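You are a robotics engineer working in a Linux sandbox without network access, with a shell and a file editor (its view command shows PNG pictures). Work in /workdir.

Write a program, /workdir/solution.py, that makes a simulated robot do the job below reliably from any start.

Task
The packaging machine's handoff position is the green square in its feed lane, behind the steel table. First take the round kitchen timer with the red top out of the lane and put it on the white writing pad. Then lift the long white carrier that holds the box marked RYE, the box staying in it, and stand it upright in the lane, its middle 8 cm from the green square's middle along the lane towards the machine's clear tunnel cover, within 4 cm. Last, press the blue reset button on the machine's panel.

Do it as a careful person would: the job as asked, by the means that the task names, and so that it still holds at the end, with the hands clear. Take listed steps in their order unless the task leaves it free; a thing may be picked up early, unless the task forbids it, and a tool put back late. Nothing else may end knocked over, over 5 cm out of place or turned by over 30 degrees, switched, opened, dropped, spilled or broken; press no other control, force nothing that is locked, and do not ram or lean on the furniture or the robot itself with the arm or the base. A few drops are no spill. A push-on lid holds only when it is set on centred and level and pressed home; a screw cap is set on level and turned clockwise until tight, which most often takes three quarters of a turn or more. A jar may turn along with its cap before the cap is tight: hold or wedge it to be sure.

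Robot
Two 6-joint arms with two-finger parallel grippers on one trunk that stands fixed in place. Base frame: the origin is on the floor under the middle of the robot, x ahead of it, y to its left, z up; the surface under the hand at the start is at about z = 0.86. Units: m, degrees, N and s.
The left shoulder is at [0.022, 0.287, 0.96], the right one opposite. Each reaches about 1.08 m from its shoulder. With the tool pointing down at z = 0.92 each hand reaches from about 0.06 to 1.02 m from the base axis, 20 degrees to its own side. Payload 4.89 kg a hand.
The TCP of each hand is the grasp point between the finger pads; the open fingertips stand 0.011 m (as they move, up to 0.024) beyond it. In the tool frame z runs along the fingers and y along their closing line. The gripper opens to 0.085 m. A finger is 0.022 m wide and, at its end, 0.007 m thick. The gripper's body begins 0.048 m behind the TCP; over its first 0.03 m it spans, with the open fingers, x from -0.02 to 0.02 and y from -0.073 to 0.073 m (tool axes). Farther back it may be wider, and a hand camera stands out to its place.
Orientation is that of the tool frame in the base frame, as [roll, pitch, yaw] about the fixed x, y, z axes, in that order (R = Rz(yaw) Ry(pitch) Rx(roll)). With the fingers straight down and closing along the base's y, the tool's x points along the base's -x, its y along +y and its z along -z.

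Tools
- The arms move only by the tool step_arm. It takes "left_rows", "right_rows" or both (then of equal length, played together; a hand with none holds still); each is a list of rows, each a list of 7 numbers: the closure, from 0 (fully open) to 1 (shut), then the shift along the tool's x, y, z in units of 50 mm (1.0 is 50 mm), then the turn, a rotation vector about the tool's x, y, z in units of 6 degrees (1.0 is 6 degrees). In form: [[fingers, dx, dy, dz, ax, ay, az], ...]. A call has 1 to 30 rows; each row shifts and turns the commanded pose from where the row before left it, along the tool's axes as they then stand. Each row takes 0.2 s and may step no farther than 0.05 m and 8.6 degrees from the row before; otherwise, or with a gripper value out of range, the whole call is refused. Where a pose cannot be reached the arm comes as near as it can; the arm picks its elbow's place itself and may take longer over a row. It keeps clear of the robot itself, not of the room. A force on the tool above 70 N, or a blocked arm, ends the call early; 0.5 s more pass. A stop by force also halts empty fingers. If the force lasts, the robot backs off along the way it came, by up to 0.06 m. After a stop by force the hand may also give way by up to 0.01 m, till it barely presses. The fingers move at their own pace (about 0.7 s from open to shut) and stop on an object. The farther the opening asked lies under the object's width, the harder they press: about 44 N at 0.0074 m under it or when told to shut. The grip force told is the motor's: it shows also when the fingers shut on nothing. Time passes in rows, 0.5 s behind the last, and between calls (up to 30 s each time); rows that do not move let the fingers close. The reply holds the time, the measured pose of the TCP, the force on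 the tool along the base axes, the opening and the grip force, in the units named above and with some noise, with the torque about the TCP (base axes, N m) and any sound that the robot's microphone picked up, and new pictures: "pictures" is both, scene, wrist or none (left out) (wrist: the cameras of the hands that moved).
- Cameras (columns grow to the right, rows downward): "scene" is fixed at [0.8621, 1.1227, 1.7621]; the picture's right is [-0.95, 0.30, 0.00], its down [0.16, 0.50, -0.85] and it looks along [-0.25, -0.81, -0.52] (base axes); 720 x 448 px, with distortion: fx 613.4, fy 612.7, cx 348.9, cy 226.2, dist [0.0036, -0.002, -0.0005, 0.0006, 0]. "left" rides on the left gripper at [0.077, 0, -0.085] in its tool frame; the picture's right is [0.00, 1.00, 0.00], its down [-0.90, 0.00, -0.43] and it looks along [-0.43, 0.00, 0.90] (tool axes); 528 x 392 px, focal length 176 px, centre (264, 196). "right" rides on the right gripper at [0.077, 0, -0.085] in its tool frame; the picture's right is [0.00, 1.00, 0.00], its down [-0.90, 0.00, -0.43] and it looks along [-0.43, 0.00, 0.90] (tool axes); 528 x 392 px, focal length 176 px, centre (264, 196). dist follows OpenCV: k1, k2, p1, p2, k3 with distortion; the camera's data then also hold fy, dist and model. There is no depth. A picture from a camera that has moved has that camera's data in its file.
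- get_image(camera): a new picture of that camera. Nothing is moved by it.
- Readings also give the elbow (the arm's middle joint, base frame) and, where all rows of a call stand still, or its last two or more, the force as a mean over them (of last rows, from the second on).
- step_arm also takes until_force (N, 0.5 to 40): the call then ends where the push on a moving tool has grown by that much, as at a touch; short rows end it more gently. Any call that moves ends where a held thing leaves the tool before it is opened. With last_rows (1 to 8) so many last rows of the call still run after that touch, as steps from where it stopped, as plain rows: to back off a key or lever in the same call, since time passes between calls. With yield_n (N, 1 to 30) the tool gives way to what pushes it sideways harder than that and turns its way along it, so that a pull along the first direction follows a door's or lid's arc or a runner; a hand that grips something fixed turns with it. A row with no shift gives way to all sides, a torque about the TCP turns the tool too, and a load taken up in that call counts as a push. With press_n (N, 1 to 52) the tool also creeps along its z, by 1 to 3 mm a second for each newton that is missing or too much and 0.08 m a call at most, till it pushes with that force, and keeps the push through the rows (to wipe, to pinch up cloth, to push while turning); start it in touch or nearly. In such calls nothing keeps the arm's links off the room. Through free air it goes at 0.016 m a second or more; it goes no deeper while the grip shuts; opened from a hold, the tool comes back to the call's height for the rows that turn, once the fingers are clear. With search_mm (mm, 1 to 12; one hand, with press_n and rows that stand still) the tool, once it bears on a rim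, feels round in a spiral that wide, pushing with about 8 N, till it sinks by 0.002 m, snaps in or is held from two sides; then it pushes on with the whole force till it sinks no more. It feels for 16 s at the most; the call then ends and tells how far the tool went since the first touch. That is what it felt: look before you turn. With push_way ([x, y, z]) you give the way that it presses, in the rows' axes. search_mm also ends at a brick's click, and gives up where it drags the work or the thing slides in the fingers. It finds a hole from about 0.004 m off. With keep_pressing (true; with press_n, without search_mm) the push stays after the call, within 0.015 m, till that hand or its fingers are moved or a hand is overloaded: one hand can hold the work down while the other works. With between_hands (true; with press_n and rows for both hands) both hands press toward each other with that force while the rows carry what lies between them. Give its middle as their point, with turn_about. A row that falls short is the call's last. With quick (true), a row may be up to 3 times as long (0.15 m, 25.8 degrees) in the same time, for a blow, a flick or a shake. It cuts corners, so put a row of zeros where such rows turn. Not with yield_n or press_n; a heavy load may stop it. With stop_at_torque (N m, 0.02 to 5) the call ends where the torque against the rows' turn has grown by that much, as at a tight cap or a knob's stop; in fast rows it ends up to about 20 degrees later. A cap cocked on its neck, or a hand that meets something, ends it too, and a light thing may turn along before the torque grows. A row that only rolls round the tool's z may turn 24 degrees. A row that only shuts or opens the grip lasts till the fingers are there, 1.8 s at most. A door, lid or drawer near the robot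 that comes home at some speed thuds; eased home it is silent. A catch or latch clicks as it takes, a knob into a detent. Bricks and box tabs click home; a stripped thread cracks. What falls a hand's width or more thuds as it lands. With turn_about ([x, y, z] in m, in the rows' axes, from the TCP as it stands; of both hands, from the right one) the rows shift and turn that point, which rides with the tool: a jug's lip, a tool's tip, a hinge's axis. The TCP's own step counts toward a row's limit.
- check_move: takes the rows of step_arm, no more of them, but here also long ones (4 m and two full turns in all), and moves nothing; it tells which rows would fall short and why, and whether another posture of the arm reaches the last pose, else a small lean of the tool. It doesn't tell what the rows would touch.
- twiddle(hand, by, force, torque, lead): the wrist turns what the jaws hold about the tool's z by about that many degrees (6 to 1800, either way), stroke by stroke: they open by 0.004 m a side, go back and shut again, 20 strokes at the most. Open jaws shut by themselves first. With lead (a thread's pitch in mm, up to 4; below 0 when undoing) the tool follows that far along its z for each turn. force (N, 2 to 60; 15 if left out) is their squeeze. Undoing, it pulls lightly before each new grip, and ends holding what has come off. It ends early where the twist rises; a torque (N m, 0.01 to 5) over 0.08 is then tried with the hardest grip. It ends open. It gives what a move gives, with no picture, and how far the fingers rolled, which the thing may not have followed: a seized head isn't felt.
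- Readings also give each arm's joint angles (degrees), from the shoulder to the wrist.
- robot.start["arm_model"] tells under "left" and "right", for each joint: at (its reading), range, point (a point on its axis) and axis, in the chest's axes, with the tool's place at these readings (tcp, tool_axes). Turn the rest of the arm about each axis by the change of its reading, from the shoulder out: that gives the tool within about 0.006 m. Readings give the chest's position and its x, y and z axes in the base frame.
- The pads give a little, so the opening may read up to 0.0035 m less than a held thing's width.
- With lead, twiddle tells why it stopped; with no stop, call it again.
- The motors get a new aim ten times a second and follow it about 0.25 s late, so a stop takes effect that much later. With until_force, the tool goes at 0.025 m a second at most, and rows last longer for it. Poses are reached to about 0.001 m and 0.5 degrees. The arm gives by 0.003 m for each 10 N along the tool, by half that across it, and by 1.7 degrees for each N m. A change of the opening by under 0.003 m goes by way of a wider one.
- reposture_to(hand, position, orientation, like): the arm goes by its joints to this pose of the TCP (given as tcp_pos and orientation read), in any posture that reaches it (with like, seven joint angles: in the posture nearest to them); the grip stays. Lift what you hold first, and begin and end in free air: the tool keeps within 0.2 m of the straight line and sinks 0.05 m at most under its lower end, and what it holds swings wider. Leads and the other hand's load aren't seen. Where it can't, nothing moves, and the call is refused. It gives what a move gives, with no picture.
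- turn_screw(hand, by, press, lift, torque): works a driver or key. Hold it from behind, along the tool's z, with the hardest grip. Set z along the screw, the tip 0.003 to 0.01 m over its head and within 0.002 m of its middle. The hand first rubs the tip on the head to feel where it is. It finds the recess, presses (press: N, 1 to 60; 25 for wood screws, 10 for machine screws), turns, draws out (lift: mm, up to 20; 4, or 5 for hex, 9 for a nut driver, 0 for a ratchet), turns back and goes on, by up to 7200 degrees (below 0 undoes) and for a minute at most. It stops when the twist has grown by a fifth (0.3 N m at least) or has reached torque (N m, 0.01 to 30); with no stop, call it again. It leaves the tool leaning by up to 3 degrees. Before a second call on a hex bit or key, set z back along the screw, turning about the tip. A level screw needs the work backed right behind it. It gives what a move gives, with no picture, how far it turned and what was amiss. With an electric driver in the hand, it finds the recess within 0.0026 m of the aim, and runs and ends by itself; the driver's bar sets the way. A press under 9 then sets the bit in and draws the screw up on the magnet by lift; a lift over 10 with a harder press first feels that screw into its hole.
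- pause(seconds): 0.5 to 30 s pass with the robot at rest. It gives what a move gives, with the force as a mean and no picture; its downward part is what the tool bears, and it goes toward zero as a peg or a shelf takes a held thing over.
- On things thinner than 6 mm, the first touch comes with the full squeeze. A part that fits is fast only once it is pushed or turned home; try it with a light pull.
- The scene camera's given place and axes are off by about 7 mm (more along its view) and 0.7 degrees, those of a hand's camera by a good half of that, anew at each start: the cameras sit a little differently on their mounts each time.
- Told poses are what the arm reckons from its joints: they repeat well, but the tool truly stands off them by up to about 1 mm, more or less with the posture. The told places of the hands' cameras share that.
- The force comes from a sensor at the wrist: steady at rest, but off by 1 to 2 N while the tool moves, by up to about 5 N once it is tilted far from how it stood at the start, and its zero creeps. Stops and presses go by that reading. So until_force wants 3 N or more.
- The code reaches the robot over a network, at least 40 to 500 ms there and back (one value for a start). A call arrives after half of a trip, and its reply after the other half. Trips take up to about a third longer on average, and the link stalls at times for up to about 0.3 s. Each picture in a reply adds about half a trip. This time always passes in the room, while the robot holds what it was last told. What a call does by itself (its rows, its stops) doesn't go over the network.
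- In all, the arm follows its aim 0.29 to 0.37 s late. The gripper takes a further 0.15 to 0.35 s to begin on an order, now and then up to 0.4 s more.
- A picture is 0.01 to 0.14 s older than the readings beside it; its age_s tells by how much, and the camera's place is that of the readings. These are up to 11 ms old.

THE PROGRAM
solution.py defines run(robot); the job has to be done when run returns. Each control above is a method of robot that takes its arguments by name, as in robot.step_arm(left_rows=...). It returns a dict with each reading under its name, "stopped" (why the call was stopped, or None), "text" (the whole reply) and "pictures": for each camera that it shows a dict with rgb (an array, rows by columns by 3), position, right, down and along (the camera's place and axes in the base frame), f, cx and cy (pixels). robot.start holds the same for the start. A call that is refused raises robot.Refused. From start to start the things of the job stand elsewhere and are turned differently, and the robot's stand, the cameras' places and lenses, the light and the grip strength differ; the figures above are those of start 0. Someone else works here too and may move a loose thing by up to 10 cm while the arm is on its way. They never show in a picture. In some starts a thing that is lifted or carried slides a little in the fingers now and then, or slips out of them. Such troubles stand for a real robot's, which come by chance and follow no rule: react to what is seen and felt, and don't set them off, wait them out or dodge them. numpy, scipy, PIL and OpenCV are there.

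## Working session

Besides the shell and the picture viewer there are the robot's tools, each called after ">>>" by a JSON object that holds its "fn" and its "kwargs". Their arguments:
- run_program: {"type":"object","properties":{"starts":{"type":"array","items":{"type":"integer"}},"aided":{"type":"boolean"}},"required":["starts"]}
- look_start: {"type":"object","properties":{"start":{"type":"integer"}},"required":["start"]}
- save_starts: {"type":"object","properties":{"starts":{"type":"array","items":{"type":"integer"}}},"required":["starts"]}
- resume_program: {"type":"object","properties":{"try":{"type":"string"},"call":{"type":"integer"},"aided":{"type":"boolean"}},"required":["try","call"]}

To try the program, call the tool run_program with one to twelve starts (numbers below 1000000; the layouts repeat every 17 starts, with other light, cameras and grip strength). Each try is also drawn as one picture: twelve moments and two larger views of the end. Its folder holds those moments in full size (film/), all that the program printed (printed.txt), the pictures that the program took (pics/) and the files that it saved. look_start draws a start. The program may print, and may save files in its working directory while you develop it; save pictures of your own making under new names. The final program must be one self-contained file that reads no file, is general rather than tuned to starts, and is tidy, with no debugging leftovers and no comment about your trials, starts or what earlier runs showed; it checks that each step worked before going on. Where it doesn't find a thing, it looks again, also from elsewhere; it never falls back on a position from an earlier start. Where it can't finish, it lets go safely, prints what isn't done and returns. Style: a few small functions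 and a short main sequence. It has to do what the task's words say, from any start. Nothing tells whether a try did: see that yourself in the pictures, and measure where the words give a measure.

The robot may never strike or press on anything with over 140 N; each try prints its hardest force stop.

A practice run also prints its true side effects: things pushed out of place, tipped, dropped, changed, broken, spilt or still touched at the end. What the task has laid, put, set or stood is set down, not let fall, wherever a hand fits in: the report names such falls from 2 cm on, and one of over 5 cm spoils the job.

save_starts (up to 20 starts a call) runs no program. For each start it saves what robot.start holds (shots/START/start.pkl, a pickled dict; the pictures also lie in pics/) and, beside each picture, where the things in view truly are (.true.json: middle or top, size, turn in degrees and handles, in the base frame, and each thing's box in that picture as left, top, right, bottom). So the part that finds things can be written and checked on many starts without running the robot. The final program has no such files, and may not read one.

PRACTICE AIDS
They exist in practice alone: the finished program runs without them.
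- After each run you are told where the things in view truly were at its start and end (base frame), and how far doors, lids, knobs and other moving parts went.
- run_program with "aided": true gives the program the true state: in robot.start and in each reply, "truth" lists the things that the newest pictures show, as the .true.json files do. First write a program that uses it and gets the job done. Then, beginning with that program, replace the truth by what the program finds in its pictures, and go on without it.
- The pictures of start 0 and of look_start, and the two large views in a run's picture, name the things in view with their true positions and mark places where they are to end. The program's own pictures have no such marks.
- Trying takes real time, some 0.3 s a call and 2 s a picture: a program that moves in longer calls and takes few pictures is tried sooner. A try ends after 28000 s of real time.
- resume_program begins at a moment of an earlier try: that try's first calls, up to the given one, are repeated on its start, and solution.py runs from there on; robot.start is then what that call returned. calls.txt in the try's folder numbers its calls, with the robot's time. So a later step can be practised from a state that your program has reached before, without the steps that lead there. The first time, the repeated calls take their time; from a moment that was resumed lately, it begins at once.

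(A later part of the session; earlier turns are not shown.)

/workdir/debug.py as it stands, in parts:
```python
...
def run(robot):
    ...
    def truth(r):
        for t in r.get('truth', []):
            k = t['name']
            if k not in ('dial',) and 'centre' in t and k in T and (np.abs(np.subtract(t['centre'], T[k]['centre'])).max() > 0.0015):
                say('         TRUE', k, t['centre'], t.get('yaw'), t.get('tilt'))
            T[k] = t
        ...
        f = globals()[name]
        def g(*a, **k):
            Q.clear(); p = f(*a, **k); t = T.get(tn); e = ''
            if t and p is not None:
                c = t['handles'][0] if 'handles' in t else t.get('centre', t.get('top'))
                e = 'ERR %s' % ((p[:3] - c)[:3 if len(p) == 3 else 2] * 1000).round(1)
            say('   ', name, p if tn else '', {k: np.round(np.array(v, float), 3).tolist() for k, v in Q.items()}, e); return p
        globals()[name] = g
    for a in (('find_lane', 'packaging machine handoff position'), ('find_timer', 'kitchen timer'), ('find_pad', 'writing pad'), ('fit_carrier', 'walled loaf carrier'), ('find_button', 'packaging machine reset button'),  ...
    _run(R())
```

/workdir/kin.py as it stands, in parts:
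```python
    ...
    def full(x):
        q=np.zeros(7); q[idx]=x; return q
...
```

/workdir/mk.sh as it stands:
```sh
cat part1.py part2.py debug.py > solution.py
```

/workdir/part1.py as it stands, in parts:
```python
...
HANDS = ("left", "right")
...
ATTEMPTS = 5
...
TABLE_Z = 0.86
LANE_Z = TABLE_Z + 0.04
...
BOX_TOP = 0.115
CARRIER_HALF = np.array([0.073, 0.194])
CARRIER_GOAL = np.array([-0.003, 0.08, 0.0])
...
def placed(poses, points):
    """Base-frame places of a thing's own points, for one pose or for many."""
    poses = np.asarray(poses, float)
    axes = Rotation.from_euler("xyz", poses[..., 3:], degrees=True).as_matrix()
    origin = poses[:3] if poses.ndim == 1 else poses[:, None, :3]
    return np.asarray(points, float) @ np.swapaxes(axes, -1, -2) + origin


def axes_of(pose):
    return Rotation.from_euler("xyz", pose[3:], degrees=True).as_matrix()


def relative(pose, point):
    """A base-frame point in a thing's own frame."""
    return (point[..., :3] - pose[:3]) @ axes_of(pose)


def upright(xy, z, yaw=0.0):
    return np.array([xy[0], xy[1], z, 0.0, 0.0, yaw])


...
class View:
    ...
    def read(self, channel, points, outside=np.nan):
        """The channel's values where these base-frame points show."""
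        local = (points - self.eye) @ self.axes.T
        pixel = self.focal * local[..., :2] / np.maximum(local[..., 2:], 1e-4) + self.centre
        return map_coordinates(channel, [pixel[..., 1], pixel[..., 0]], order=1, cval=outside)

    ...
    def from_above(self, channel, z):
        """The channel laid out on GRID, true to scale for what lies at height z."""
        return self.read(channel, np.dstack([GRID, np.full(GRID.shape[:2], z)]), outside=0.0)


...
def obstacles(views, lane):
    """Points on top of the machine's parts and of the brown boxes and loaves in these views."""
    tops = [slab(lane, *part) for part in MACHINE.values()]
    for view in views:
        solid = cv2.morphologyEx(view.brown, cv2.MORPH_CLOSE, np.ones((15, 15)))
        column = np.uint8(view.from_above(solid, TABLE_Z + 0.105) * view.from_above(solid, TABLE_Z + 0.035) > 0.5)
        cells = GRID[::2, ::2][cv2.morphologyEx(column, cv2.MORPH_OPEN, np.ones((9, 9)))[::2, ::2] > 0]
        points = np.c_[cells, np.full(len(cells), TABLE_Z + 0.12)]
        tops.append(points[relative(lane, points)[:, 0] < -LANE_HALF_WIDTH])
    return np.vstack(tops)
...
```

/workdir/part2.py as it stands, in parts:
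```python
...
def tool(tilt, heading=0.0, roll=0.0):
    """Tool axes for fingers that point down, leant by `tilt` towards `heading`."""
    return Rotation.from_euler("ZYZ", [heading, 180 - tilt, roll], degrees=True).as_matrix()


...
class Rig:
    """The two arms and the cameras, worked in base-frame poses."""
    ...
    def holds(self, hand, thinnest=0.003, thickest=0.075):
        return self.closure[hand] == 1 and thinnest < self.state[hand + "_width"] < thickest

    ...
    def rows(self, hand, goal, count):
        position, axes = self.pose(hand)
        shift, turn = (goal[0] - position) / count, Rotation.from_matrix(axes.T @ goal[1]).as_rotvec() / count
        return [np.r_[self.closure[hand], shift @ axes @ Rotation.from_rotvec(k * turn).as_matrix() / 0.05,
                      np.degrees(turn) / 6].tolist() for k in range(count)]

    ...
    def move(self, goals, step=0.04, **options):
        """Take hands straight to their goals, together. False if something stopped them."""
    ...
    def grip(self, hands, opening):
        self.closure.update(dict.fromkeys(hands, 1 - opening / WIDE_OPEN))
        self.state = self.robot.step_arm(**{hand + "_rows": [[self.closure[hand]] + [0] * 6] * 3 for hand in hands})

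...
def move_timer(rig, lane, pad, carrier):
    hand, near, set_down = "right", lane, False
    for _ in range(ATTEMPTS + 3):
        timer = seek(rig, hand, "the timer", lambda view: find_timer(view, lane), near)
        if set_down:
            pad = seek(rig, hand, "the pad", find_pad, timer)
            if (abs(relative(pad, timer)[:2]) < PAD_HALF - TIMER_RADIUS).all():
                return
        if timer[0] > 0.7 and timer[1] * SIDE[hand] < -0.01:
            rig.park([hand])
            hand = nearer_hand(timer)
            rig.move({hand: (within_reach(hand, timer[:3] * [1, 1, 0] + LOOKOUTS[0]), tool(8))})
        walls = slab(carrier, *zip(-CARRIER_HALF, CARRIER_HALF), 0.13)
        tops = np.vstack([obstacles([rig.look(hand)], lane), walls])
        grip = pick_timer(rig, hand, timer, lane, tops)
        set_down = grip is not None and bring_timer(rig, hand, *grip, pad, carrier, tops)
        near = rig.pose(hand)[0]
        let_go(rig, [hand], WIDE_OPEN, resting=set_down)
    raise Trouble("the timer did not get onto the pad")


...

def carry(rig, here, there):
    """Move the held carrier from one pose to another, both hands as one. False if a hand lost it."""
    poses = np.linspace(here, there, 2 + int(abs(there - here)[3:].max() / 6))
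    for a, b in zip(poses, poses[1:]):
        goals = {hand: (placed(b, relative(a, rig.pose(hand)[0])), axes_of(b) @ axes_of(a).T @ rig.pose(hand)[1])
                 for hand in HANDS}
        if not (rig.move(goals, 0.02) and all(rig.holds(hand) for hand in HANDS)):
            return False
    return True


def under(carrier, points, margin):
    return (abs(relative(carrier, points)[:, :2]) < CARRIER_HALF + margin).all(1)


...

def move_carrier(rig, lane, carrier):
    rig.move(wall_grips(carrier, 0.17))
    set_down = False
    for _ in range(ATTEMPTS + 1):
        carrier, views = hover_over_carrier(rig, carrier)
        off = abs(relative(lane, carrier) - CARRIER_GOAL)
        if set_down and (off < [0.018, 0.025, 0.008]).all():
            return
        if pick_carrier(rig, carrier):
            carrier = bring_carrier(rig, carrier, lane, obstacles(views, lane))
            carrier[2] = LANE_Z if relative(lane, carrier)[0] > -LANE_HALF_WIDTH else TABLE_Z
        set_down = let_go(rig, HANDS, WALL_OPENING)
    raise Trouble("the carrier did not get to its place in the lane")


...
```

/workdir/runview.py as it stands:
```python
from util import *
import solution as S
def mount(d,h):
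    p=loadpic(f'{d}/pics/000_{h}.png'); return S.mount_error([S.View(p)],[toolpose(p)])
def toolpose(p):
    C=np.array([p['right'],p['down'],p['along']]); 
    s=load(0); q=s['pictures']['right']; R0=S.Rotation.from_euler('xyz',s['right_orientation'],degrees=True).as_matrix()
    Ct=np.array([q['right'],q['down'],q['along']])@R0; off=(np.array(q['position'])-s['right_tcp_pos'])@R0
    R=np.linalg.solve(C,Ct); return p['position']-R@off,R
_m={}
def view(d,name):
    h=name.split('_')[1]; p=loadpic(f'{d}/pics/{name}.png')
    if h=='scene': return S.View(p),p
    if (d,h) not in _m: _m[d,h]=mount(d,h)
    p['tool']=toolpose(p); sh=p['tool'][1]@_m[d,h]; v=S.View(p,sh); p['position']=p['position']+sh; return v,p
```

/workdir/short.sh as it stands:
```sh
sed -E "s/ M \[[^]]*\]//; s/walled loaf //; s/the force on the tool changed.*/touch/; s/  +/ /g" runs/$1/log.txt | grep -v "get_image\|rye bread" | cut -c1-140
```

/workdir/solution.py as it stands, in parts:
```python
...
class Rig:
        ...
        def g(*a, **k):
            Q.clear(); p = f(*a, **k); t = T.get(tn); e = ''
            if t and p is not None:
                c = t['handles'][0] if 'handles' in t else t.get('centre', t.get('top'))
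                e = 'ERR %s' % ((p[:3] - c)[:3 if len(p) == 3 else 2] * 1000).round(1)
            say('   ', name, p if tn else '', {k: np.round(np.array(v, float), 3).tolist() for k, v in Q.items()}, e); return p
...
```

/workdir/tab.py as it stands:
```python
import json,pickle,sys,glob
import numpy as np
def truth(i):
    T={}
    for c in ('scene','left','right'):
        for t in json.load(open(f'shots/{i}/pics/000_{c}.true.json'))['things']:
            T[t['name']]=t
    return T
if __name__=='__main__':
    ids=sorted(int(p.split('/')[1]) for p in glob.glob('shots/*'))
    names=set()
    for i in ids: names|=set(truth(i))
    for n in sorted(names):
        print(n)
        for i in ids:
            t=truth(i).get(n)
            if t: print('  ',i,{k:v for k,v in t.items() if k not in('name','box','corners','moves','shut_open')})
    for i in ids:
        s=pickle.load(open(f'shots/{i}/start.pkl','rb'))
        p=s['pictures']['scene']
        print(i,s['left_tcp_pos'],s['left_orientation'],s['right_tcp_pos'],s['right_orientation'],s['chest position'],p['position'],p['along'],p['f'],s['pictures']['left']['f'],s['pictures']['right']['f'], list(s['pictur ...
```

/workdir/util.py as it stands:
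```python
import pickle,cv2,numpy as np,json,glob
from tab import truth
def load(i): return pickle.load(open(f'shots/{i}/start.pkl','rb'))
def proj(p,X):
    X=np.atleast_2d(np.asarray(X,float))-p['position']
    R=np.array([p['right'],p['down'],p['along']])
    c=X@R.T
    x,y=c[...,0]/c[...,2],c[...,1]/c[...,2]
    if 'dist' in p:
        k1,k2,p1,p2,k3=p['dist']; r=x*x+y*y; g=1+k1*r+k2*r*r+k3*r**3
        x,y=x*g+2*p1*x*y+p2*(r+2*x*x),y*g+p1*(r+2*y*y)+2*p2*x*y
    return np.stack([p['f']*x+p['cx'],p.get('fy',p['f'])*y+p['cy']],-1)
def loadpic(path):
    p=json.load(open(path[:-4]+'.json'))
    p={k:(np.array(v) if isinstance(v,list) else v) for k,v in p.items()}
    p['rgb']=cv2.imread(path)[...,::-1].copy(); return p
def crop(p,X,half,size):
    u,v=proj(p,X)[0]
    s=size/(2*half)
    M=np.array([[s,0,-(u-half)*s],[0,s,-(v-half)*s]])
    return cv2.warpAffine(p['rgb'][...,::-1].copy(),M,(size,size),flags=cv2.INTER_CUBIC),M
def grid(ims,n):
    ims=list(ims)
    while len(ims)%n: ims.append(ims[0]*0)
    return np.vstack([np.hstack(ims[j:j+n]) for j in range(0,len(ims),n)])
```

```bash
cd /workdir && sed -E "s/walled loaf //; s/the force on the tool changed.*/touch/; s/  +/ /g" runs/011_start4/log.txt | grep -v "get_image" | cut -c1-150 | sed -n '/^36 /,/^65 /p'
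```

```text
36 57.1 l [0.5406, -0.0789, 1.1257] [ 180 30 -180] F [-2.1, 0.6, -0.6] M [-0.07, -0.32, -0.03] w 0.0852 0.0
36 57.1 r [0.5417, -0.4531, 1.1352] [ 179 15 -180] F [-0.6, -0.1, -0.7] M [0.03, -0.08, 0.01] w 0.0852 0.1
37 59.8 l [0.54, -0.0794, 1.0498] [-180 30 180] F [-2.0, 0.6, -0.5] M [-0.08, -0.31, -0.04] w 0.0279 0.1
37 59.8 r [0.5412, -0.4538, 1.0627] [-180 15 -180] F [-0.6, -0.2, -0.7] M [0.04, -0.09, 0.01] w 0.0283 0.1
 fit_carrier [ 0.5439 -0.2707 0.86 0. 0. 0.0611] {'carrier': 0.415} ERR [-1.1 1.3]
40 61.6 l [0.5395, -0.082, 1.0252] [-180 30 -180] F [-2.0, 0.9, 0.3] M [-0.11, -0.24, -0.06] w 0.0279 0.0
40 61.6 r [0.5399, -0.4554, 1.038] [-180 15 -180] F [-0.8, -0.2, -0.4] M [0.04, -0.1, 0.03] w 0.0283 0.1
41 65.3 l [0.5396, -0.0824, 0.9546] [180 30 180] F [-2.1, 1.4, 0.2] M [-0.17, -0.3, -0.09] w 0.0279 0.0
41 65.3 r [0.5403, -0.4555, 0.9686] [180 15 180] F [-0.4, 0.1, -0.1] M [0.0, -0.02, 0.0] w 0.0283 0.0
42 67.2 l [0.5397, -0.0819, 0.9545] [180 30 180] F [-1.1, 3.0, -0.1] M [-0.15, -0.16, 0.01] w 0.0081 38.0
42 67.2 r [0.5401, -0.4561, 0.9686] [180 15 180] F [0.2, -2.8, -0.5] M [-0.13, 0.04, 0.01] w 0.0081 37.9
43 69.4 l [0.5417, -0.0822, 1.0759] [180 30 180] F [-1.6, 1.0, -0.7] M [-0.12, -0.3, -0.06] w 0.0 30.8
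43 69.4 r [0.5408, -0.4557, 1.0893] [-180 15 -180] F [0.3, -2.0, -6.7] M [0.02, -0.03, 0.03] w 0.0088 37.6
 ! stopped in row 9 (left hand): the held thing left the tool; the commanded pose is now the measured one
 TRUE carrier [0.548, -0.288, 0.966] -1.0 11
 TRUE small rye bread box [0.553, -0.289, 0.956] -91.0 11
44 74.1 r [0.5401, -0.4559, 1.018] [-180 15 180] F [-0.2, -0.4, -3.2] M [0.01, 0.05, 0.02] w 0.0081 37.5
 ! stopped in row 21 (right hand): touch
 TRUE carrier [0.546, -0.271, 0.929] -1.0 0
 TRUE small rye bread box [0.551, -0.27, 0.92] -91.0 0
45 76.1 l [0.5409, -0.0816, 1.0755] [180 30 180] F [-1.9, 1.3, -0.5] M [-0.16, -0.3, -0.08] w 0.0279 0.0
45 76.1 r [0.5408, -0.455, 1.0181] [-180 15 -180] F [-0.1, -0.1, -0.2] M [0.03, -0.02, 0.02] w 0.0276 0.0
46 77.4 r [0.5405, -0.4549, 1.0802] [-180 15 -180] F [-0.7, 0.2, -1.2] M [0.0, -0.13, 0.01] w 0.0276 0.1
47 78.3 l [0.539, -0.0819, 1.0499] [180 30 180] F [-2.0, 1.0, -0.3] M [-0.11, -0.3, -0.07] w 0.0279 0.2
47 78.3 r [0.5398, -0.456, 1.0628] [-180 15 -180] F [-0.1, 0.4, -0.9] M [-0.03, -0.02, -0.01] w 0.0276 0.1
 fit_carrier [ 0.5453 -0.2708 0.86 0. 0. -0.6904] {'carrier': 0.428} ERR [-0.7 0.2]
50 80.0 l [0.5445, -0.0815, 1.0254] [-180 30 180] F [-2.1, 0.8, 0.0] M [-0.09, -0.29, -0.04] w 0.0279 0.1
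50 80.0 r [0.5393, -0.4549, 1.038] [-180 15 180] F [-0.4, 0.0, -0.4] M [0.02, -0.05, 0.02] w 0.0276 0.0
51 83.8 l [0.5428, -0.0822, 0.9552] [-180 30 179] F [-2.1, 1.1, -0.2] M [-0.13, -0.31, -0.05] w 0.0279 0.0
51 83.8 r [0.5392, -0.4559, 0.9683] [-180 15 179] F [-0.2, 0.0, -0.7] M [0.02, -0.04, 0.02] w 0.0276 0.1
52 85.7 l [0.5429, -0.0819, 0.9551] [-180 30 179] F [-2.9, 1.2, 0.4] M [-0.06, -0.17, -0.05] w 0.0081 37.8
52 85.7 r [0.5392, -0.456, 0.9679] [-180 15 179] F [0.2, -0.3, -0.6] M [0.0, -0.14, 0.06] w 0.0081 37.6
53 88.2 l [0.5435, -0.0822, 1.1246] [-180 30 179] F [-1.5, -1.8, -6.1] M [-0.05, -0.32, -0.06] w 0.0081 37.0
53 88.2 r [0.54, -0.4564, 1.1377] [180 15 179] F [-0.6, 2.8, -6.0] M [0.13, 0.02, 0.12] w 0.0081 37.9
 TRUE carrier [0.547, -0.272, 1.099] -1.0 0
 TRUE small rye bread box [0.552, -0.27, 1.09] -91.0 0
54 90.0 l [0.5417, 0.0007, 1.1227] [177 30 178] F [-3.0, 0.2, -12.1] M [1.4, -0.37, -0.12] w 0.0085 37.7
54 90.0 r [0.5429, -0.3748, 1.1382] [179 15 179] F [0.2, 0.8, -0.6] M [0.8, -0.11, -0.11] w 0.0088 37.8
 TRUE carrier [0.546, -0.187, 1.084] 0.0 4
 TRUE small rye bread box [0.551, -0.185, 1.075] -90.0 4
55 92.1 l [0.6783, 0.0015, 1.123] [177 30 178] F [-3.0, 0.3, -11.7] M [1.28, -0.35, -0.14] w 0.0085 36.8
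55 92.1 r [0.6798, -0.3741, 1.1386] [178 15 179] F [0.3, 0.6, 0.2] M [0.9, -0.03, -0.1] w 0.0088 37.8
 TRUE carrier [0.683, -0.186, 1.084] 0.0 4
 TRUE small rye bread box [0.688, -0.184, 1.075] -90.0 4
56 94.8 l [0.8727, 0.002, 1.1228] [177 30 178] F [-2.4, -0.6, -12.0] M [1.31, -0.43, -0.14] w 0.0085 37.2
56 94.8 r [0.8744, -0.3736, 1.1392] [178 15 179] F [0.1, 1.7, 1.2] M [0.94, 0.1, -0.09] w 0.0088 38.0
 TRUE carrier [0.877, -0.186, 1.084] 0.0 4
 TRUE small rye bread box [0.882, -0.184, 1.075] -90.0 4
57 101.1 l [0.8735, -0.0024, 1.0181] [177 30 178] F [-2.2, 2.3, -9.5] M [0.3, -0.48, -0.27] w 0.0081 37.9
57 101.1 r [0.8728, -0.3777, 1.0357] [178 15 179] F [-1.5, -1.9, 2.3] M [0.77, -0.09, -0.02] w 0.0085 38.0
 ! stopped in row 29 (right hand): touch
 TRUE carrier [0.877, -0.19, 0.98] -1.0 3
 TRUE small rye bread box [0.882, -0.188, 0.971] -91.0 3
58 103.5 l [0.8734, -0.003, 0.9957] [179 30 179] F [-2.6, 2.2, -4.8] M [-0.64, -0.27, -0.14] w 0.0081 37.8
 ! stopped in row 9 (left hand): touch
 TRUE carrier [0.877, -0.192, 0.969] 0.0 0
 TRUE small rye bread box [0.882, -0.191, 0.96] -91.0 0
59 104.6 r [0.873, -0.3767, 1.0356] [-180 16 180] F [-2.4, -0.1, 0.6] M [0.05, -0.16, 0.0] w 0.0081 37.8
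 ! stopped in row 3 (right hand): touch
60 106.4 l [0.8733, -0.003, 0.9956] [179 30 179] F [-1.7, 0.8, 0.1] M [-0.1, -0.22, -0.03] w 0.0276 0.1
60 106.4 r [0.873, -0.3767, 1.0356] [-180 16 180] F [-0.3, 0.0, -1.1] M [0.03, -0.06, 0.01] w 0.0276 0.1
61 107.9 l [0.873, -0.0036, 1.08] [179 30 179] F [-1.9, 1.7, -1.1] M [-0.2, -0.34, -0.11] w 0.0276 0.2
61 107.9 r [0.8726, -0.3765, 1.0792] [-180 16 180] F [-0.1, 0.0, -0.8] M [0.03, -0.03, 0.0] w 0.0276 0.1
62 108.8 l [0.8721, 0.0012, 1.0904] [179 30 180] F [-2.1, 1.2, -0.6] M [-0.14, -0.34, -0.08] w 0.0276 0.1
62 108.8 r [0.8738, -0.3731, 1.1034] [-180 15 -180] F [0.0, 0.2, -0.6] M [0.0, -0.01, 0.01] w 0.0276 0.1
 fit_carrier [ 0.8761 -0.1915 0.9 0. 0. -0.3853] {'carrier': 0.438} ERR [-0.9 0.5]
65 113.7 l [0.4496, 0.5496, 1.2171] [-180 0 180] F [-0.4, 0.4, -0.3] M [-0.05, -0.06, 0.0] w 0.0848 0.1
```

```bash
cd /workdir && cat > t5.py <<'E'
from runview import *
import sys
ims=[]
for r,s in [(9,1),(8,3),(11,4),(9,5),(9,6),(9,7),(8,8),(9,10),(9,11),(9,14)]:
    d='runs/%03d_start%d'%(r,s); fs=sorted(glob.glob(d+'/pics/*_left.png')); n=int(fs[1].split('/')[-1][:3])
    vs=[view(d,'%03d_left'%n)[0],view(d,'%03d_right'%(n+1))[0]]
    T=truth(s); c=np.array(T['walled loaf carrier']['centre']); lane=S.upright(T['packaging machine handoff position']['top'],0.9)
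    tops=S.obstacles(vs,lane); P=tops[(tops[:,0]<0.775)]
    w=c+[0.075,0.361,0]; near=P[(abs(P[:,0]-w[0])<0.12)&(P[:,1]>c[1]+0.22)&(P[:,1]<w[1]+0.15)]
    br=P[(abs(P[:,0]-0.6)<0.12)&(P[:,1]<c[1]-0.2)]
    print(s,'white',np.round(near.min(0)-w,3)[:2],np.round(near.max(0)-w,3)[:2],'bread ymax',np.round(br[:,1].max(initial=-9)-lane[1]+0.33,3), T.get('small white bread box',{}).get('size'),T.get('bread block',{}).get('size'))
    im=cv2.cvtColor(np.uint8(np.clip(vs[0].from_above(vs[0].light,0.86),0,1)*255),cv2.COLOR_GRAY2BGR)
    for p in tops:
        i,j=int((p[0]-0.1)/0.003),int((p[1]+0.9)/0.003)
        if 0<=i<im.shape[0] and 0<=j<im.shape[1]: im[i,j]=(0,0,255) if p[2]>0.96 else (0,255,0)
    ims.append(im[60:280,40:460])
cv2.imwrite('v/a.png',grid(ims[:9],3))
E
sed -i 's/view.from_above(solid, TABLE_Z + 0.035)/view.from_above(solid, TABLE_Z + 0.005)/' part1.py; sh mk.sh; python3 t5.py
```

```text
1 white [-0.058 -0.058] [0.08  0.074] bread ymax 0.078 None None
3 white [-0.058 -0.059] [0.062 0.073] bread ymax 0.072 [0.12, 0.12, 0.11] None
4 white [-0.058 -0.053] [0.068 0.073] bread ymax 0.078 [0.12, 0.12, 0.11] None
5 white [-0.058 -0.058] [0.062 0.068] bread ymax 0.07 [0.12, 0.12, 0.11] None
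6 white [-0.058 -0.057] [0.062 0.069] bread ymax 0.072 [0.12, 0.12, 0.11] None
7 white [-0.058 -0.058] [0.062 0.092] bread ymax 0.076 [0.12, 0.12, 0.11] None
8 white [-0.06 -0.06] [0.066 0.072] bread ymax 0.082 None None
10 white [-0.058 -0.06 ] [0.068 0.072] bread ymax 0.066 [0.12, 0.12, 0.11] None
11 white [-0.058 -0.054] [0.08  0.078] bread ymax 0.074 [0.12, 0.12, 0.11] None
14 white [-0.058 -0.059] [0.062 0.061] bread ymax 0.072 [0.12, 0.12, 0.11] None
```

View /workdir/v/a.png

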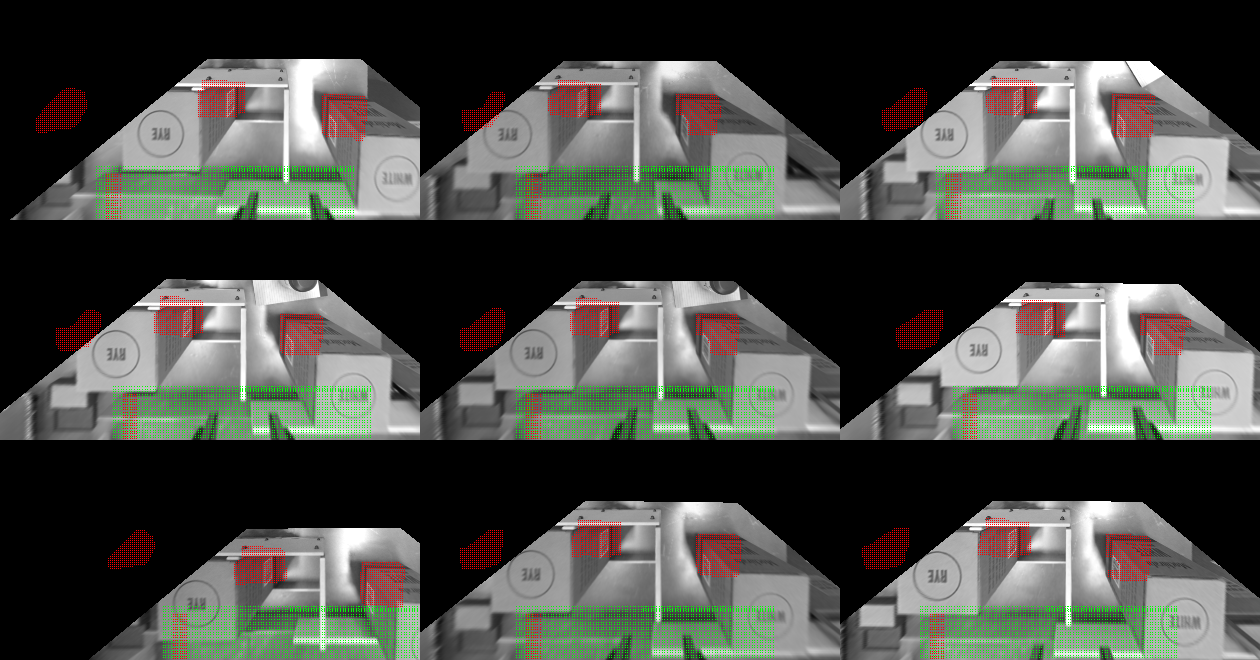

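```bash
cd /workdir && python3 - <<'E'
s=open('part2.py').read()
a=s.index("def under("); b=s.index("def move_carrier")
s=s[:a]+'''def gaps(carrier, points):
    """How far each point lies outside the carrier's footprint."""
    return (abs(relative(carrier, points)[:, :2]) - CARRIER_HALF).max(1)


def carrier_route(start, lane, tops):
    """Poses that take the carrier across where it has most room, rising only where it has to."""
    def corners(along):
        points = placed(lane, [(relative(lane, start)[0], along, 0), (CARRIER_GOAL[0], along, 0), CARRIER_GOAL])
        return [upright(start, 0, start[5])] + [upright(point, 0, lane[5]) for point in points]

    def room(along):
        tall = tops[tops[:, 2] > LANE_Z + 0.06]
        narrowest = min(gaps(pose, tall).min() for pose in np.linspace(*corners(along)[1:3], 20))
        return min(narrowest, 0.03) - 0.1 * abs(along - CARRIER_GOAL[1])

    def height_for(pose):
        return max(start[2] + 0.035, tops[gaps(pose, tops) < 0.016, 2].max(initial=0) + 0.045)

    way = corners(max(CARRIER_GOAL[1] + np.linspace(-0.06, 0.06, 41), key=room))
    route = [upright(start, height_for(way[0]), start[5])]
    for a, b in zip(way, way[1:]):
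        poses = np.linspace(a, b, 30)
        for here, ahead in zip(poses, poses[1:]):
            if height_for(ahead) > route[-1][2]:
                route += [upright(here, z, here[5]) for z in (route[-1][2], height_for(ahead))]
        route.append(upright(b, route[-1][2], b[5]))
    return route


def bring_carrier(rig, carrier, lane, tops):
    """Take the held carrier towards its place in the lane, and give the pose that it got to.

    It stops short if a hand loses it, or over the bare table if one end has slid down in the
    fingers, which bends both wrists the same way.
    """
    tops = tops[(gaps(carrier, tops) > 0.02) | (tops[:, 2] < LANE_Z + 0.05)]
    for pose in carrier_route(carrier, lane, tops):
        if abs(pose - carrier).max() < 0.002:
            continue
        carrier, held = carry(rig, carrier, pose)
        sag = abs(sum(rig.state[hand + "_moment"][0] for hand in HANDS))
        if not held or (sag > 1.0 and gaps(carrier, tops).min() > 0.012):
            break
    return carrier


'''+s[b:]
a=s.index("def carry(rig"); b=s.index("def gaps")
s=s[:a]+'''def carry(rig, here, there):
    """Move the held carrier, both hands as one. Gives the pose reached and whether all went well."""
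    for pose in np.linspace(here, there, 2 + int(abs(there - here)[3:].max() / 6))[1:]:
        turn = axes_of(pose) @ axes_of(here).T
        goals = {hand: (placed(pose, relative(here, rig.pose(hand)[0])), turn @ rig.pose(hand)[1]) for hand in HANDS}
        if not (rig.move(goals, 0.02) and all(rig.holds(hand) for hand in HANDS)):
            pose[:3] += rig.pose("right")[0] - goals["right"][0]
            return pose, False
        here = pose
    return there, True


'''+s[b:]
s=s.replace("for _ in range(ATTEMPTS + 1):","for _ in range(ATTEMPTS + 3):")
open('part2.py','w').write(s)
s=open('part1.py').read().replace("np.full(len(cells), TABLE_Z + 0.12)","np.full(len(cells), TABLE_Z + BOX_TOP)"); open('part1.py','w').write(s)
E
cat > force.py <<'E'


# ---- forced faults (development only)
_run2 = run
def run(robot):
    key = '%.4f' % robot.start['left_tcp_pos'][0]
    case = CASES.get(key); done = []
    if case and case[0] == 'carrier':
        _, hands, X = case; c0 = carry
        def c(rig, here, there):
            if not done and here[0] < X <= there[0]:
                done.append(1); mid = here + (there - here) * (X - here[0]) / (there[0] - here[0])
                r = c0(rig, here, mid)
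                if not r[1]: return r
                rig.grip(hands, 0.014); rig.grip(hands, 0); return mid, False
            return c0(rig, here, there)
        globals()['carry'] = c
        globals()['move_timer'] = move_timer
    if case and case[0] == 'timer':
        _, X = case; m0 = Rig.move
        def m(self, goals, step=0.04, **o):
            h = list(goals)[0]; p = self.pose(h)[0]
            if not done and self.holds(h) and p[0] > X >= goals[h][0][0]:
                done.append(1); n = 1 + int(np.linalg.norm(goals[h][0] - p) / step); rows = self.rows(h, goals[h], n)
                k = max(int(n * (p[0] - X) / (p[0] - goals[h][0][0])), 0); rows = rows[:k + 4]
                for r in rows[k:]: r[0] = 0.2
                self.state = self.robot.step_arm(**{h + '_rows': rows}); self.grip([h], 0); return False
            return m0(self, goals, step, **o)
        Rig.move = m
    if case and case[0] == 'put':
        b0 = bring_timer
        def b(rig, hand, height, tilt, pad, carrier, tops):
            if done: return b0(rig, hand, height, tilt, pad, carrier, tops)
            done.append(1); p, R = rig.pose(hand); R = tool(tilt, case[3]); g = np.array([case[1], case[2], 0.9 + height])
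            rig.move({hand: (np.r_[p[:2], 1.0], R)}, 0.02); rig.move({hand: (np.r_[g[:2], 1.0], R)}, 0.02)
            return False
        globals()['bring_timer'] = b
    _run2(robot)
E
cat > mkf.py <<'E'
import sys,os
from util import load
C=eval(sys.argv[1]); os.system('sh mk.sh')
open('solution.py','a').write(open('force.py').read()+'CASES=%r\n'%{'%.4f'%load(k)['left_tcp_pos'][0]:v for k,v in C.items()})
E
python3 mkf.py "{17:('carrier',['left'],0.75),18:('carrier',['right'],0.79),20:('carrier',['left'],0.82),21:('carrier',['left','right'],0.77)}"; tail -1 solution.py
```

```text
CASES={'0.3563': ('carrier', ['left'], 0.75), '0.3794': ('carrier', ['right'], 0.79), '0.4593': ('carrier', ['left'], 0.82), '0.5366': ('carrier', ['left', 'right'], 0.77)}
```

>>> {"fn": "run_program", "kwargs": {"starts": [17,18,20,21], "aided": true}}

```text
start 17: the program ran to its end; ended at 178 s after 121 calls; force stops 0; side effects: carrier tipped; box tipped; picture: runs/012_start17/film.png
truly, at the start (base frame, m): kitchen timer middle [0.909, -0.264, 0.917], turned -173.0 degrees; writing pad middle [0.28, 0.215, 0.864], turned 8.0 degrees; walled loaf carrier middle [0.462, -0.151, 0.929], turned 0.0 degrees; packaging machine handoff position top [0.88, -0.22, 0.9], turned -90.0 degrees; packaging machine reset button middle [1.054, 0.02, 1.04], slid to -0.0 (shut 0.0, open 0.004); small rye bread box middle [0.467, -0.15, 0.92], turned -90.0 degrees; small white bread box middle [0.537, 0.21, 0.915], turned -92.0 degrees; bread block middle [0.6, -0.55, 0.919]
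truly, at the end (base frame, m): kitchen timer middle [0.281, 0.213, 0.885], turned -143.0 degrees; writing pad middle [0.28, 0.215, 0.864], turned 8.0 degrees; walled loaf carrier middle [0.641, -0.141, 0.934], turned 6.0 degrees; packaging machine handoff position top [0.88, -0.22, 0.9], turned -90.0 degrees; packaging machine reset button middle [1.054, 0.02, 1.04], slid to -0.0 (shut 0.0, open 0.004); bread block middle [0.6, -0.55, 0.919]; tunnel guard lid middle [0.753, 0.6, 1.039], turned to -0.0 degrees (shut 0.0, open 195.0)
truly, parts that move: packaging machine reset button slides from 0 (shut) to 4 (open) mm: -0 at the start, -0 to -0 on the way, -0 at the end; tunnel guard lid turns from 0 (shut) to 195 (open) degrees: -0 at the start, -0 to -0 on the way, -0 at the end; dial turns from 0 (shut) to 355 (open) degrees: 0 at the start, 0 to 0.2 on the way, 0.2 at the end; packaging machine emergency stop slides from 0 (shut) to 8 (open) mm: 0 at the start, 0 to 0 on the way, 0 at the end; feed pusher slides from 0 (shut) to 1280 (open) mm: 0 at the start, 0 to 0 on the way, 0 at the end; packaging machine start button slides from 0 (shut) to 4 (open) mm: -0 at the start, -0 to -0 on the way, -0 at the end; packaging machine stop button slides from 0 (shut) to 4 (open) mm: -0 at the start, -0 to -0 on the way, -0 at the end; counter clear button slides from 0 (shut) to 4 (open) mm: -0 at the start, -0 to -0 on the way, -0 at the end
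Stopped: the carrier could not be made out. Not done: carrier into the lane, reset button.

start 18: the program ran to its end; ended at 153 s after 106 calls; force stops 0; side effects: none; picture: runs/012_start18/film.png
truly, at the start (base frame, m): kitchen timer middle [0.915, -0.294, 0.917], turned -124.0 degrees; writing pad middle [0.303, 0.149, 0.864], turned 149.0 degrees; walled loaf carrier middle [0.545, -0.117, 0.929], turned 0.0 degrees; packaging machine handoff position top [0.88, -0.27, 0.9], turned -90.0 degrees; packaging machine reset button middle [1.054, -0.03, 1.04], slid to -0.0 (shut 0.0, open 0.004); small rye bread box middle [0.55, -0.115, 0.92], turned -90.0 degrees; small white bread box middle [0.62, 0.245, 0.915], turned -92.0 degrees
truly, at the end (base frame, m): kitchen timer middle [0.304, 0.152, 0.885], turned -96.0 degrees; writing pad middle [0.303, 0.149, 0.864], turned 149.0 degrees; walled loaf carrier middle [0.793, -0.195, 0.98], turned 1.0 degrees; packaging machine handoff position top [0.88, -0.27, 0.9], turned -90.0 degrees; packaging machine reset button middle [1.054, -0.03, 1.04], slid to -0.0 (shut 0.0, open 0.004); bread block middle [0.6, -0.6, 0.919]
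truly, parts that move: packaging machine reset button slides from 0 (shut) to 4 (open) mm: -0 at the start, -0 to -0 on the way, -0 at the end; tunnel guard lid turns from 0 (shut) to 195 (open) degrees: -0 at the start, -0 to -0 on the way, -0 at the end; tool drawer slides from 0 (shut) to 360 (open) mm: 0 at the start, 0 to 0 on the way, 0 at the end; dial turns from 0 (shut) to 355 (open) degrees: 0 at the start, 0 to 0.1 on the way, 0.1 at the end; packaging machine emergency stop slides from 0 (shut) to 8 (open) mm: 0 at the start, 0 to 0 on the way, 0 at the end; feed pusher slides from 0 (shut) to 1280 (open) mm: 0 at the start, 0 to 0 on the way, 0 at the end; packaging machine start button slides from 0 (shut) to 4 (open) mm: -0 at the start, -0 to -0 on the way, -0 at the end; packaging machine stop button slides from 0 (shut) to 4 (open) mm: -0 at the start, -0 to -0 on the way, -0 at the end
Stopped: the carrier did not get to its place in the lane. Not done: carrier into the lane, reset button.

start 20: the program ran to its end; ended at 213 s after 120 calls; force stops 0; side effects: none; picture: runs/012_start20/film.png
truly, at the start (base frame, m): kitchen timer middle [0.909, -0.341, 0.917], turned 132.0 degrees; writing pad middle [0.322, -0.007, 0.864], turned -113.0 degrees; walled loaf carrier middle [0.545, -0.315, 0.929], turned 0.0 degrees; packaging machine handoff position top [0.88, -0.27, 0.9], turned -90.0 degrees; packaging machine reset button middle [1.054, -0.03, 1.04], slid to -0.0 (shut 0.0, open 0.004); small rye bread box middle [0.55, -0.313, 0.92], turned -90.0 degrees; small white bread box middle [0.62, 0.047, 0.915], turned -92.0 degrees
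truly, at the end (base frame, m): kitchen timer middle [0.325, -0.009, 0.885], turned -169.0 degrees; writing pad middle [0.322, -0.007, 0.864], turned -113.0 degrees; walled loaf carrier middle [0.808, -0.184, 0.981], turned -12.0 degrees; packaging machine handoff position top [0.88, -0.27, 0.9], turned -90.0 degrees; packaging machine reset button middle [1.054, -0.03, 1.04], slid to -0.0 (shut 0.0, open 0.004); bread block middle [0.6, -0.6, 0.919]; tunnel guard lid middle [0.753, 0.55, 1.039], turned to -0.0 degrees (shut 0.0, open 195.0)
truly, parts that move: packaging machine reset button slides from 0 (shut) to 4 (open) mm: -0 at the start, -0 to -0 on the way, -0 at the end; tunnel guard lid turns from 0 (shut) to 195 (open) degrees: -0 at the start, -0 to -0 on the way, -0 at the end; tool drawer slides from 0 (shut) to 360 (open) mm: 0 at the start, 0 to 0 on the way, 0 at the end; dial turns from 0 (shut) to 355 (open) degrees: 0 at the start, 0 to 0.7 on the way, 0.7 at the end; packaging machine emergency stop slides from 0 (shut) to 8 (open) mm: 0 at the start, 0 to 0 on the way, 0 at the end; feed pusher slides from 0 (shut) to 1280 (open) mm: 0 at the start, 0 to 0 on the way, 0 at the end; packaging machine start button slides from 0 (shut) to 4 (open) mm: -0 at the start, -0 to -0 on the way, -0 at the end; packaging machine stop button slides from 0 (shut) to 4 (open) mm: -0 at the start, -0 to -0 on the way, -0 at the end
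Stopped: the carrier could not be made out. Not done: carrier into the lane, reset button.

start 21: the program ran to its end; ended at 227 s after 113 calls; force stops 0; side effects: carrier was dropped, not set down; walled loaf carrier was let fall 9 cm into its place; picture: runs/012_start21/film.png
truly, at the start (base frame, m): kitchen timer middle [0.885, -0.289, 0.917], turned -48.0 degrees; writing pad middle [0.421, 0.165, 0.864], turned 31.0 degrees; walled loaf carrier middle [0.545, -0.271, 0.929], turned 0.0 degrees; packaging machine handoff position top [0.88, -0.27, 0.9], turned -90.0 degrees; packaging machine reset button middle [1.054, -0.03, 1.04], slid to -0.0 (shut 0.0, open 0.004); small white bread box middle [0.62, 0.09, 0.915], turned -92.0 degrees; small rye bread box middle [0.55, -0.27, 0.92], turned -90.0 degrees; bread block middle [0.6, -0.6, 0.919]
truly, at the end (base frame, m): kitchen timer middle [0.423, 0.165, 0.885], turned -25.0 degrees; writing pad middle [0.421, 0.165, 0.864], turned 31.0 degrees; walled loaf carrier middle [0.694, -0.186, 0.949], turned 0.0 degrees; packaging machine handoff position top [0.88, -0.27, 0.9], turned -90.0 degrees; packaging machine reset button middle [1.054, -0.03, 1.04], slid to -0.0 (shut 0.0, open 0.004); bread block middle [0.6, -0.6, 0.919]; tunnel guard lid middle [0.753, 0.55, 1.039], turned to -0.0 degrees (shut 0.0, open 195.0)
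truly, parts that move: packaging machine reset button slides from 0 (shut) to 4 (open) mm: -0 at the start, -0 to -0 on the way, -0 at the end; tunnel guard lid turns from 0 (shut) to 195 (open) degrees: -0 at the start, -0 to -0 on the way, -0 at the end; dial turns from 0 (shut) to 355 (open) degrees: 0 at the start, 0 to 0 on the way, 0 at the end; packaging machine emergency stop slides from 0 (shut) to 8 (open) mm: 0 at the start, 0 to 0 on the way, 0 at the end; feed pusher slides from 0 (shut) to 1280 (open) mm: 0 at the start, 0 to 0 on the way, 0 at the end; packaging machine start button slides from 0 (shut) to 4 (open) mm: -0 at the start, -0 to -0 on the way, -0 at the end; packaging machine stop button slides from 0 (shut) to 4 (open) mm: -0 at the start, -0 to -0 on the way, -0 at the end; counter clear button slides from 0 (shut) to 4 (open) mm: -0 at the start, -0 to -0 on the way, -0 at the end
Stopped: the carrier did not get to its place in the lane. Not done: carrier into the lane, reset button.
```

```bash
cd /workdir && for s in 17 18 20 21; do echo == $s; sh short.sh 012_start$s | grep "TRUE carrier" | sed 's/ TRUE carrier //' | tr '\n' ';'; echo; done; python3 - <<'E'
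from util import *
ims=[]
for s in (17,18,20,21):
    f=sorted(glob.glob(f'runs/012_start{s}/film/*'))
    f=[x for x in f if x.endswith(('png','jpg'))]
    m=[cv2.imread(x) for x in f]; m=[x for x in m if x.shape[1]==720][-1]; ims.append(m[130:448,50:560])
cv2.imwrite('v/a.png',grid(ims,2))
E
```

```text
== 17
[0.462, -0.153, 0.929] 0.0 0;[0.462, -0.153, 0.964] 0.0 0;[0.462, -0.14, 0.964] 0.0 0;[0.691, -0.141, 0.964] 0.0 0;[0.692, -0.14, 1.044] 0.0 0;[0.751, -0.141, 1.044] 0.0 0;[0.755, -0.148, 1.014] -1.0 9;[0.754, -0.138, 0.982] 0.0 4;[0.661, -0.139, 0.944] 6.0 66;[0.642, -0.141, 0.935] 6.0 78;
== 18
[0.545, -0.117, 0.963] 0.0 0;[0.545, -0.192, 0.964] 0.0 0;[0.683, -0.193, 0.964] 0.0 0;[0.682, -0.193, 1.044] 0.0 0;[0.79, -0.193, 1.044] 0.0 0;[0.79, -0.186, 1.01] 1.0 10;[0.793, -0.195, 0.98] 2.0 4;
== 20
[0.545, -0.316, 0.963] 0.0 0;[0.545, -0.223, 0.964] 0.0 0;[0.546, -0.222, 1.088] 0.0 0;[0.546, -0.216, 1.089] 0.0 0;[0.707, -0.216, 1.088] 0.0 0;[0.707, -0.216, 1.092] 0.0 0;[0.822, -0.217, 1.092] 0.0 0;[0.818, -0.235, 1.039] 1.0 17;[0.821, -0.226, 1.021] 0.0 11;[0.808, -0.184, 0.981] -12.0 3;
== 21
[0.545, -0.271, 0.963] 0.0 0;[0.545, -0.196, 0.964] 0.0 0;[0.683, -0.195, 0.963] 0.0 0;[0.683, -0.195, 1.043] 0.0 0;[0.771, -0.194, 1.044] 0.0 0;[0.694, -0.186, 0.949] 0.0 27;Traceback (most recent call last):
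  File "<stdin>", line 6, in <module>
IndexError: list index out of range
```

View /workdir/v/a.png

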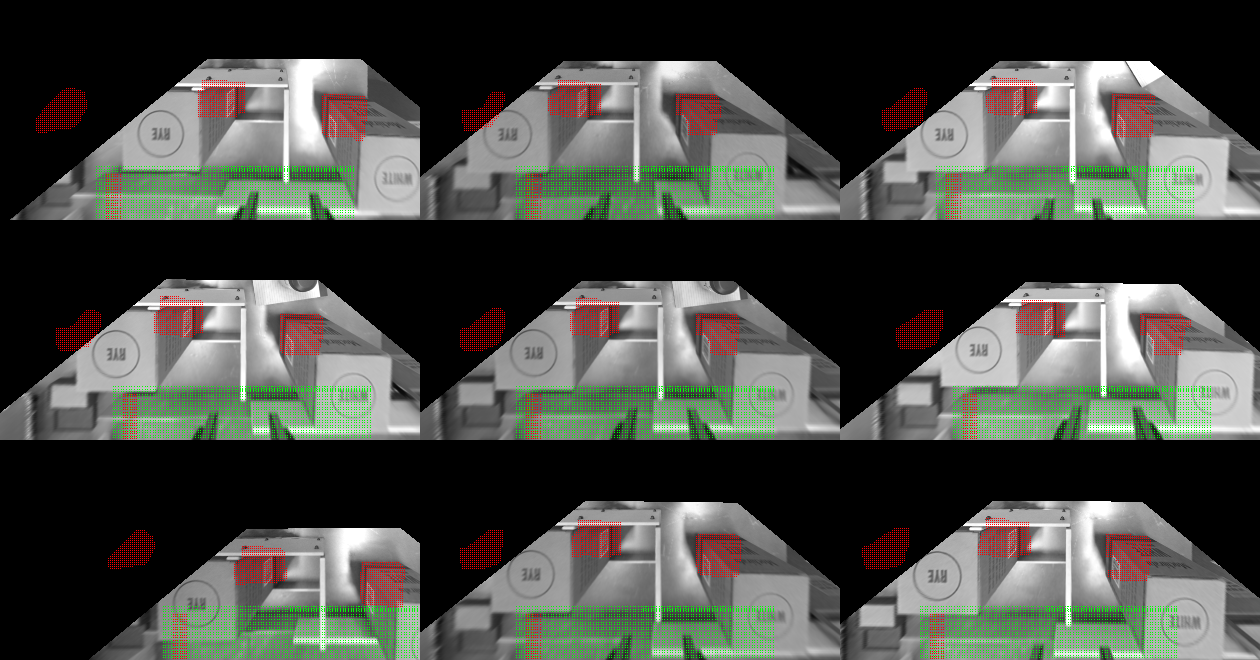

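```bash
cd /workdir && sh mk.sh && for s in 18 20 21; do echo == $s; sh short.sh 012_start$s | grep "fit_carrier" | sed -n '4,9p' | sed -E 's/fit_carrier//' | tr '\n' ';'; echo; ls runs/012_start$s/pics | grep png | tail -n +19 | head -12| tr '\n' ' '; echo; done
```

```text
== 18
  [ 0.7962 -0.2005 0.9 0. 0. -0.2696] {'carrier': 0.316} ERR [ 3.2 -5.5];  [ 0.797 -0.1969 0.9 0. 0. -0.5631] {'carrier': 0.319} ERR [ 4. -1.9];  [ 0.797 -0.2001 0.9 0. 0. -0.6321] {'carrier': 0.304} ERR [ 4. -5.1];  [ 0.7974 -0.1967 0.9 0. 0. -0.7663] {'carrier': 0.304} ERR [ 4.4 -1.7];  [ 0.7964 -0.2005 0.9 0. 0. -0.5285] {'carrier': 0.302} ERR [ 3.4 -5.5];  [ 0.7971 -0.1969 0.9 0. 0. -0.8735] {'carrier': 0.307} ERR [ 4.1 -1.9];
065_left.png 066_right.png 069_left.png 070_right.png 077_left.png 078_right.png 086_left.png 087_right.png 094_left.png 095_right.png 102_left.png 103_right.png 
== 20
  None {'carrier': 0.14} ;  [ 0.8333 -0.1133 0.86 0. 0. -12.7818] {'carrier': 0.533} ERR [25.3 70.7];  None {'carrier': 0.12} ;  [ 0.8293 -0.1458 0.86 0. 0. -12.6032] {'carrier': 0.547} ERR [21.3 38.2];  None {'carrier': 0.121} ;  [ 0.8307 -0.1359 0.86 0. 0. -12.4765] {'carrier': 0.547} ERR [22.7 48.1];
047_right.png 049_right.png 054_right.png 063_right.png 072_right.png 074_right.png 078_left.png 079_right.png 099_left.png 100_right.png 104_right.png 106_left.png 
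== 21
  None {'carrier': 0.171} ;  [ 0.6817 -0.1622 0.86 0. 0. 0.5748] {'carrier': 0.255} ERR [-12.3 23.8];  [ 0.6771 -0.1884 0.86 0. 0. 0.1898] {'carrier': 0.234} ERR [-16.9 -2.4];  [ 0.6761 -0.1863 0.86 0. 0. 0.1614] {'carrier': 0.322} ERR [-17.9 -0.3];  [ 0.6758 -0.1867 0.86 0. 0. 0.3978] {'carrier': 0.328} ERR [-18.2 -0.7];  [ 0.6754 -0.1866 0.86 0. 0. 0.5563] {'carrier': 0.328} ERR [-18.6 -0.6];
068_left.png 069_right.png 075_right.png 078_left.png 079_right.png 081_left.png 082_right.png 090_left.png 091_right.png 098_left.png 099_right.png 107_left.png 
```

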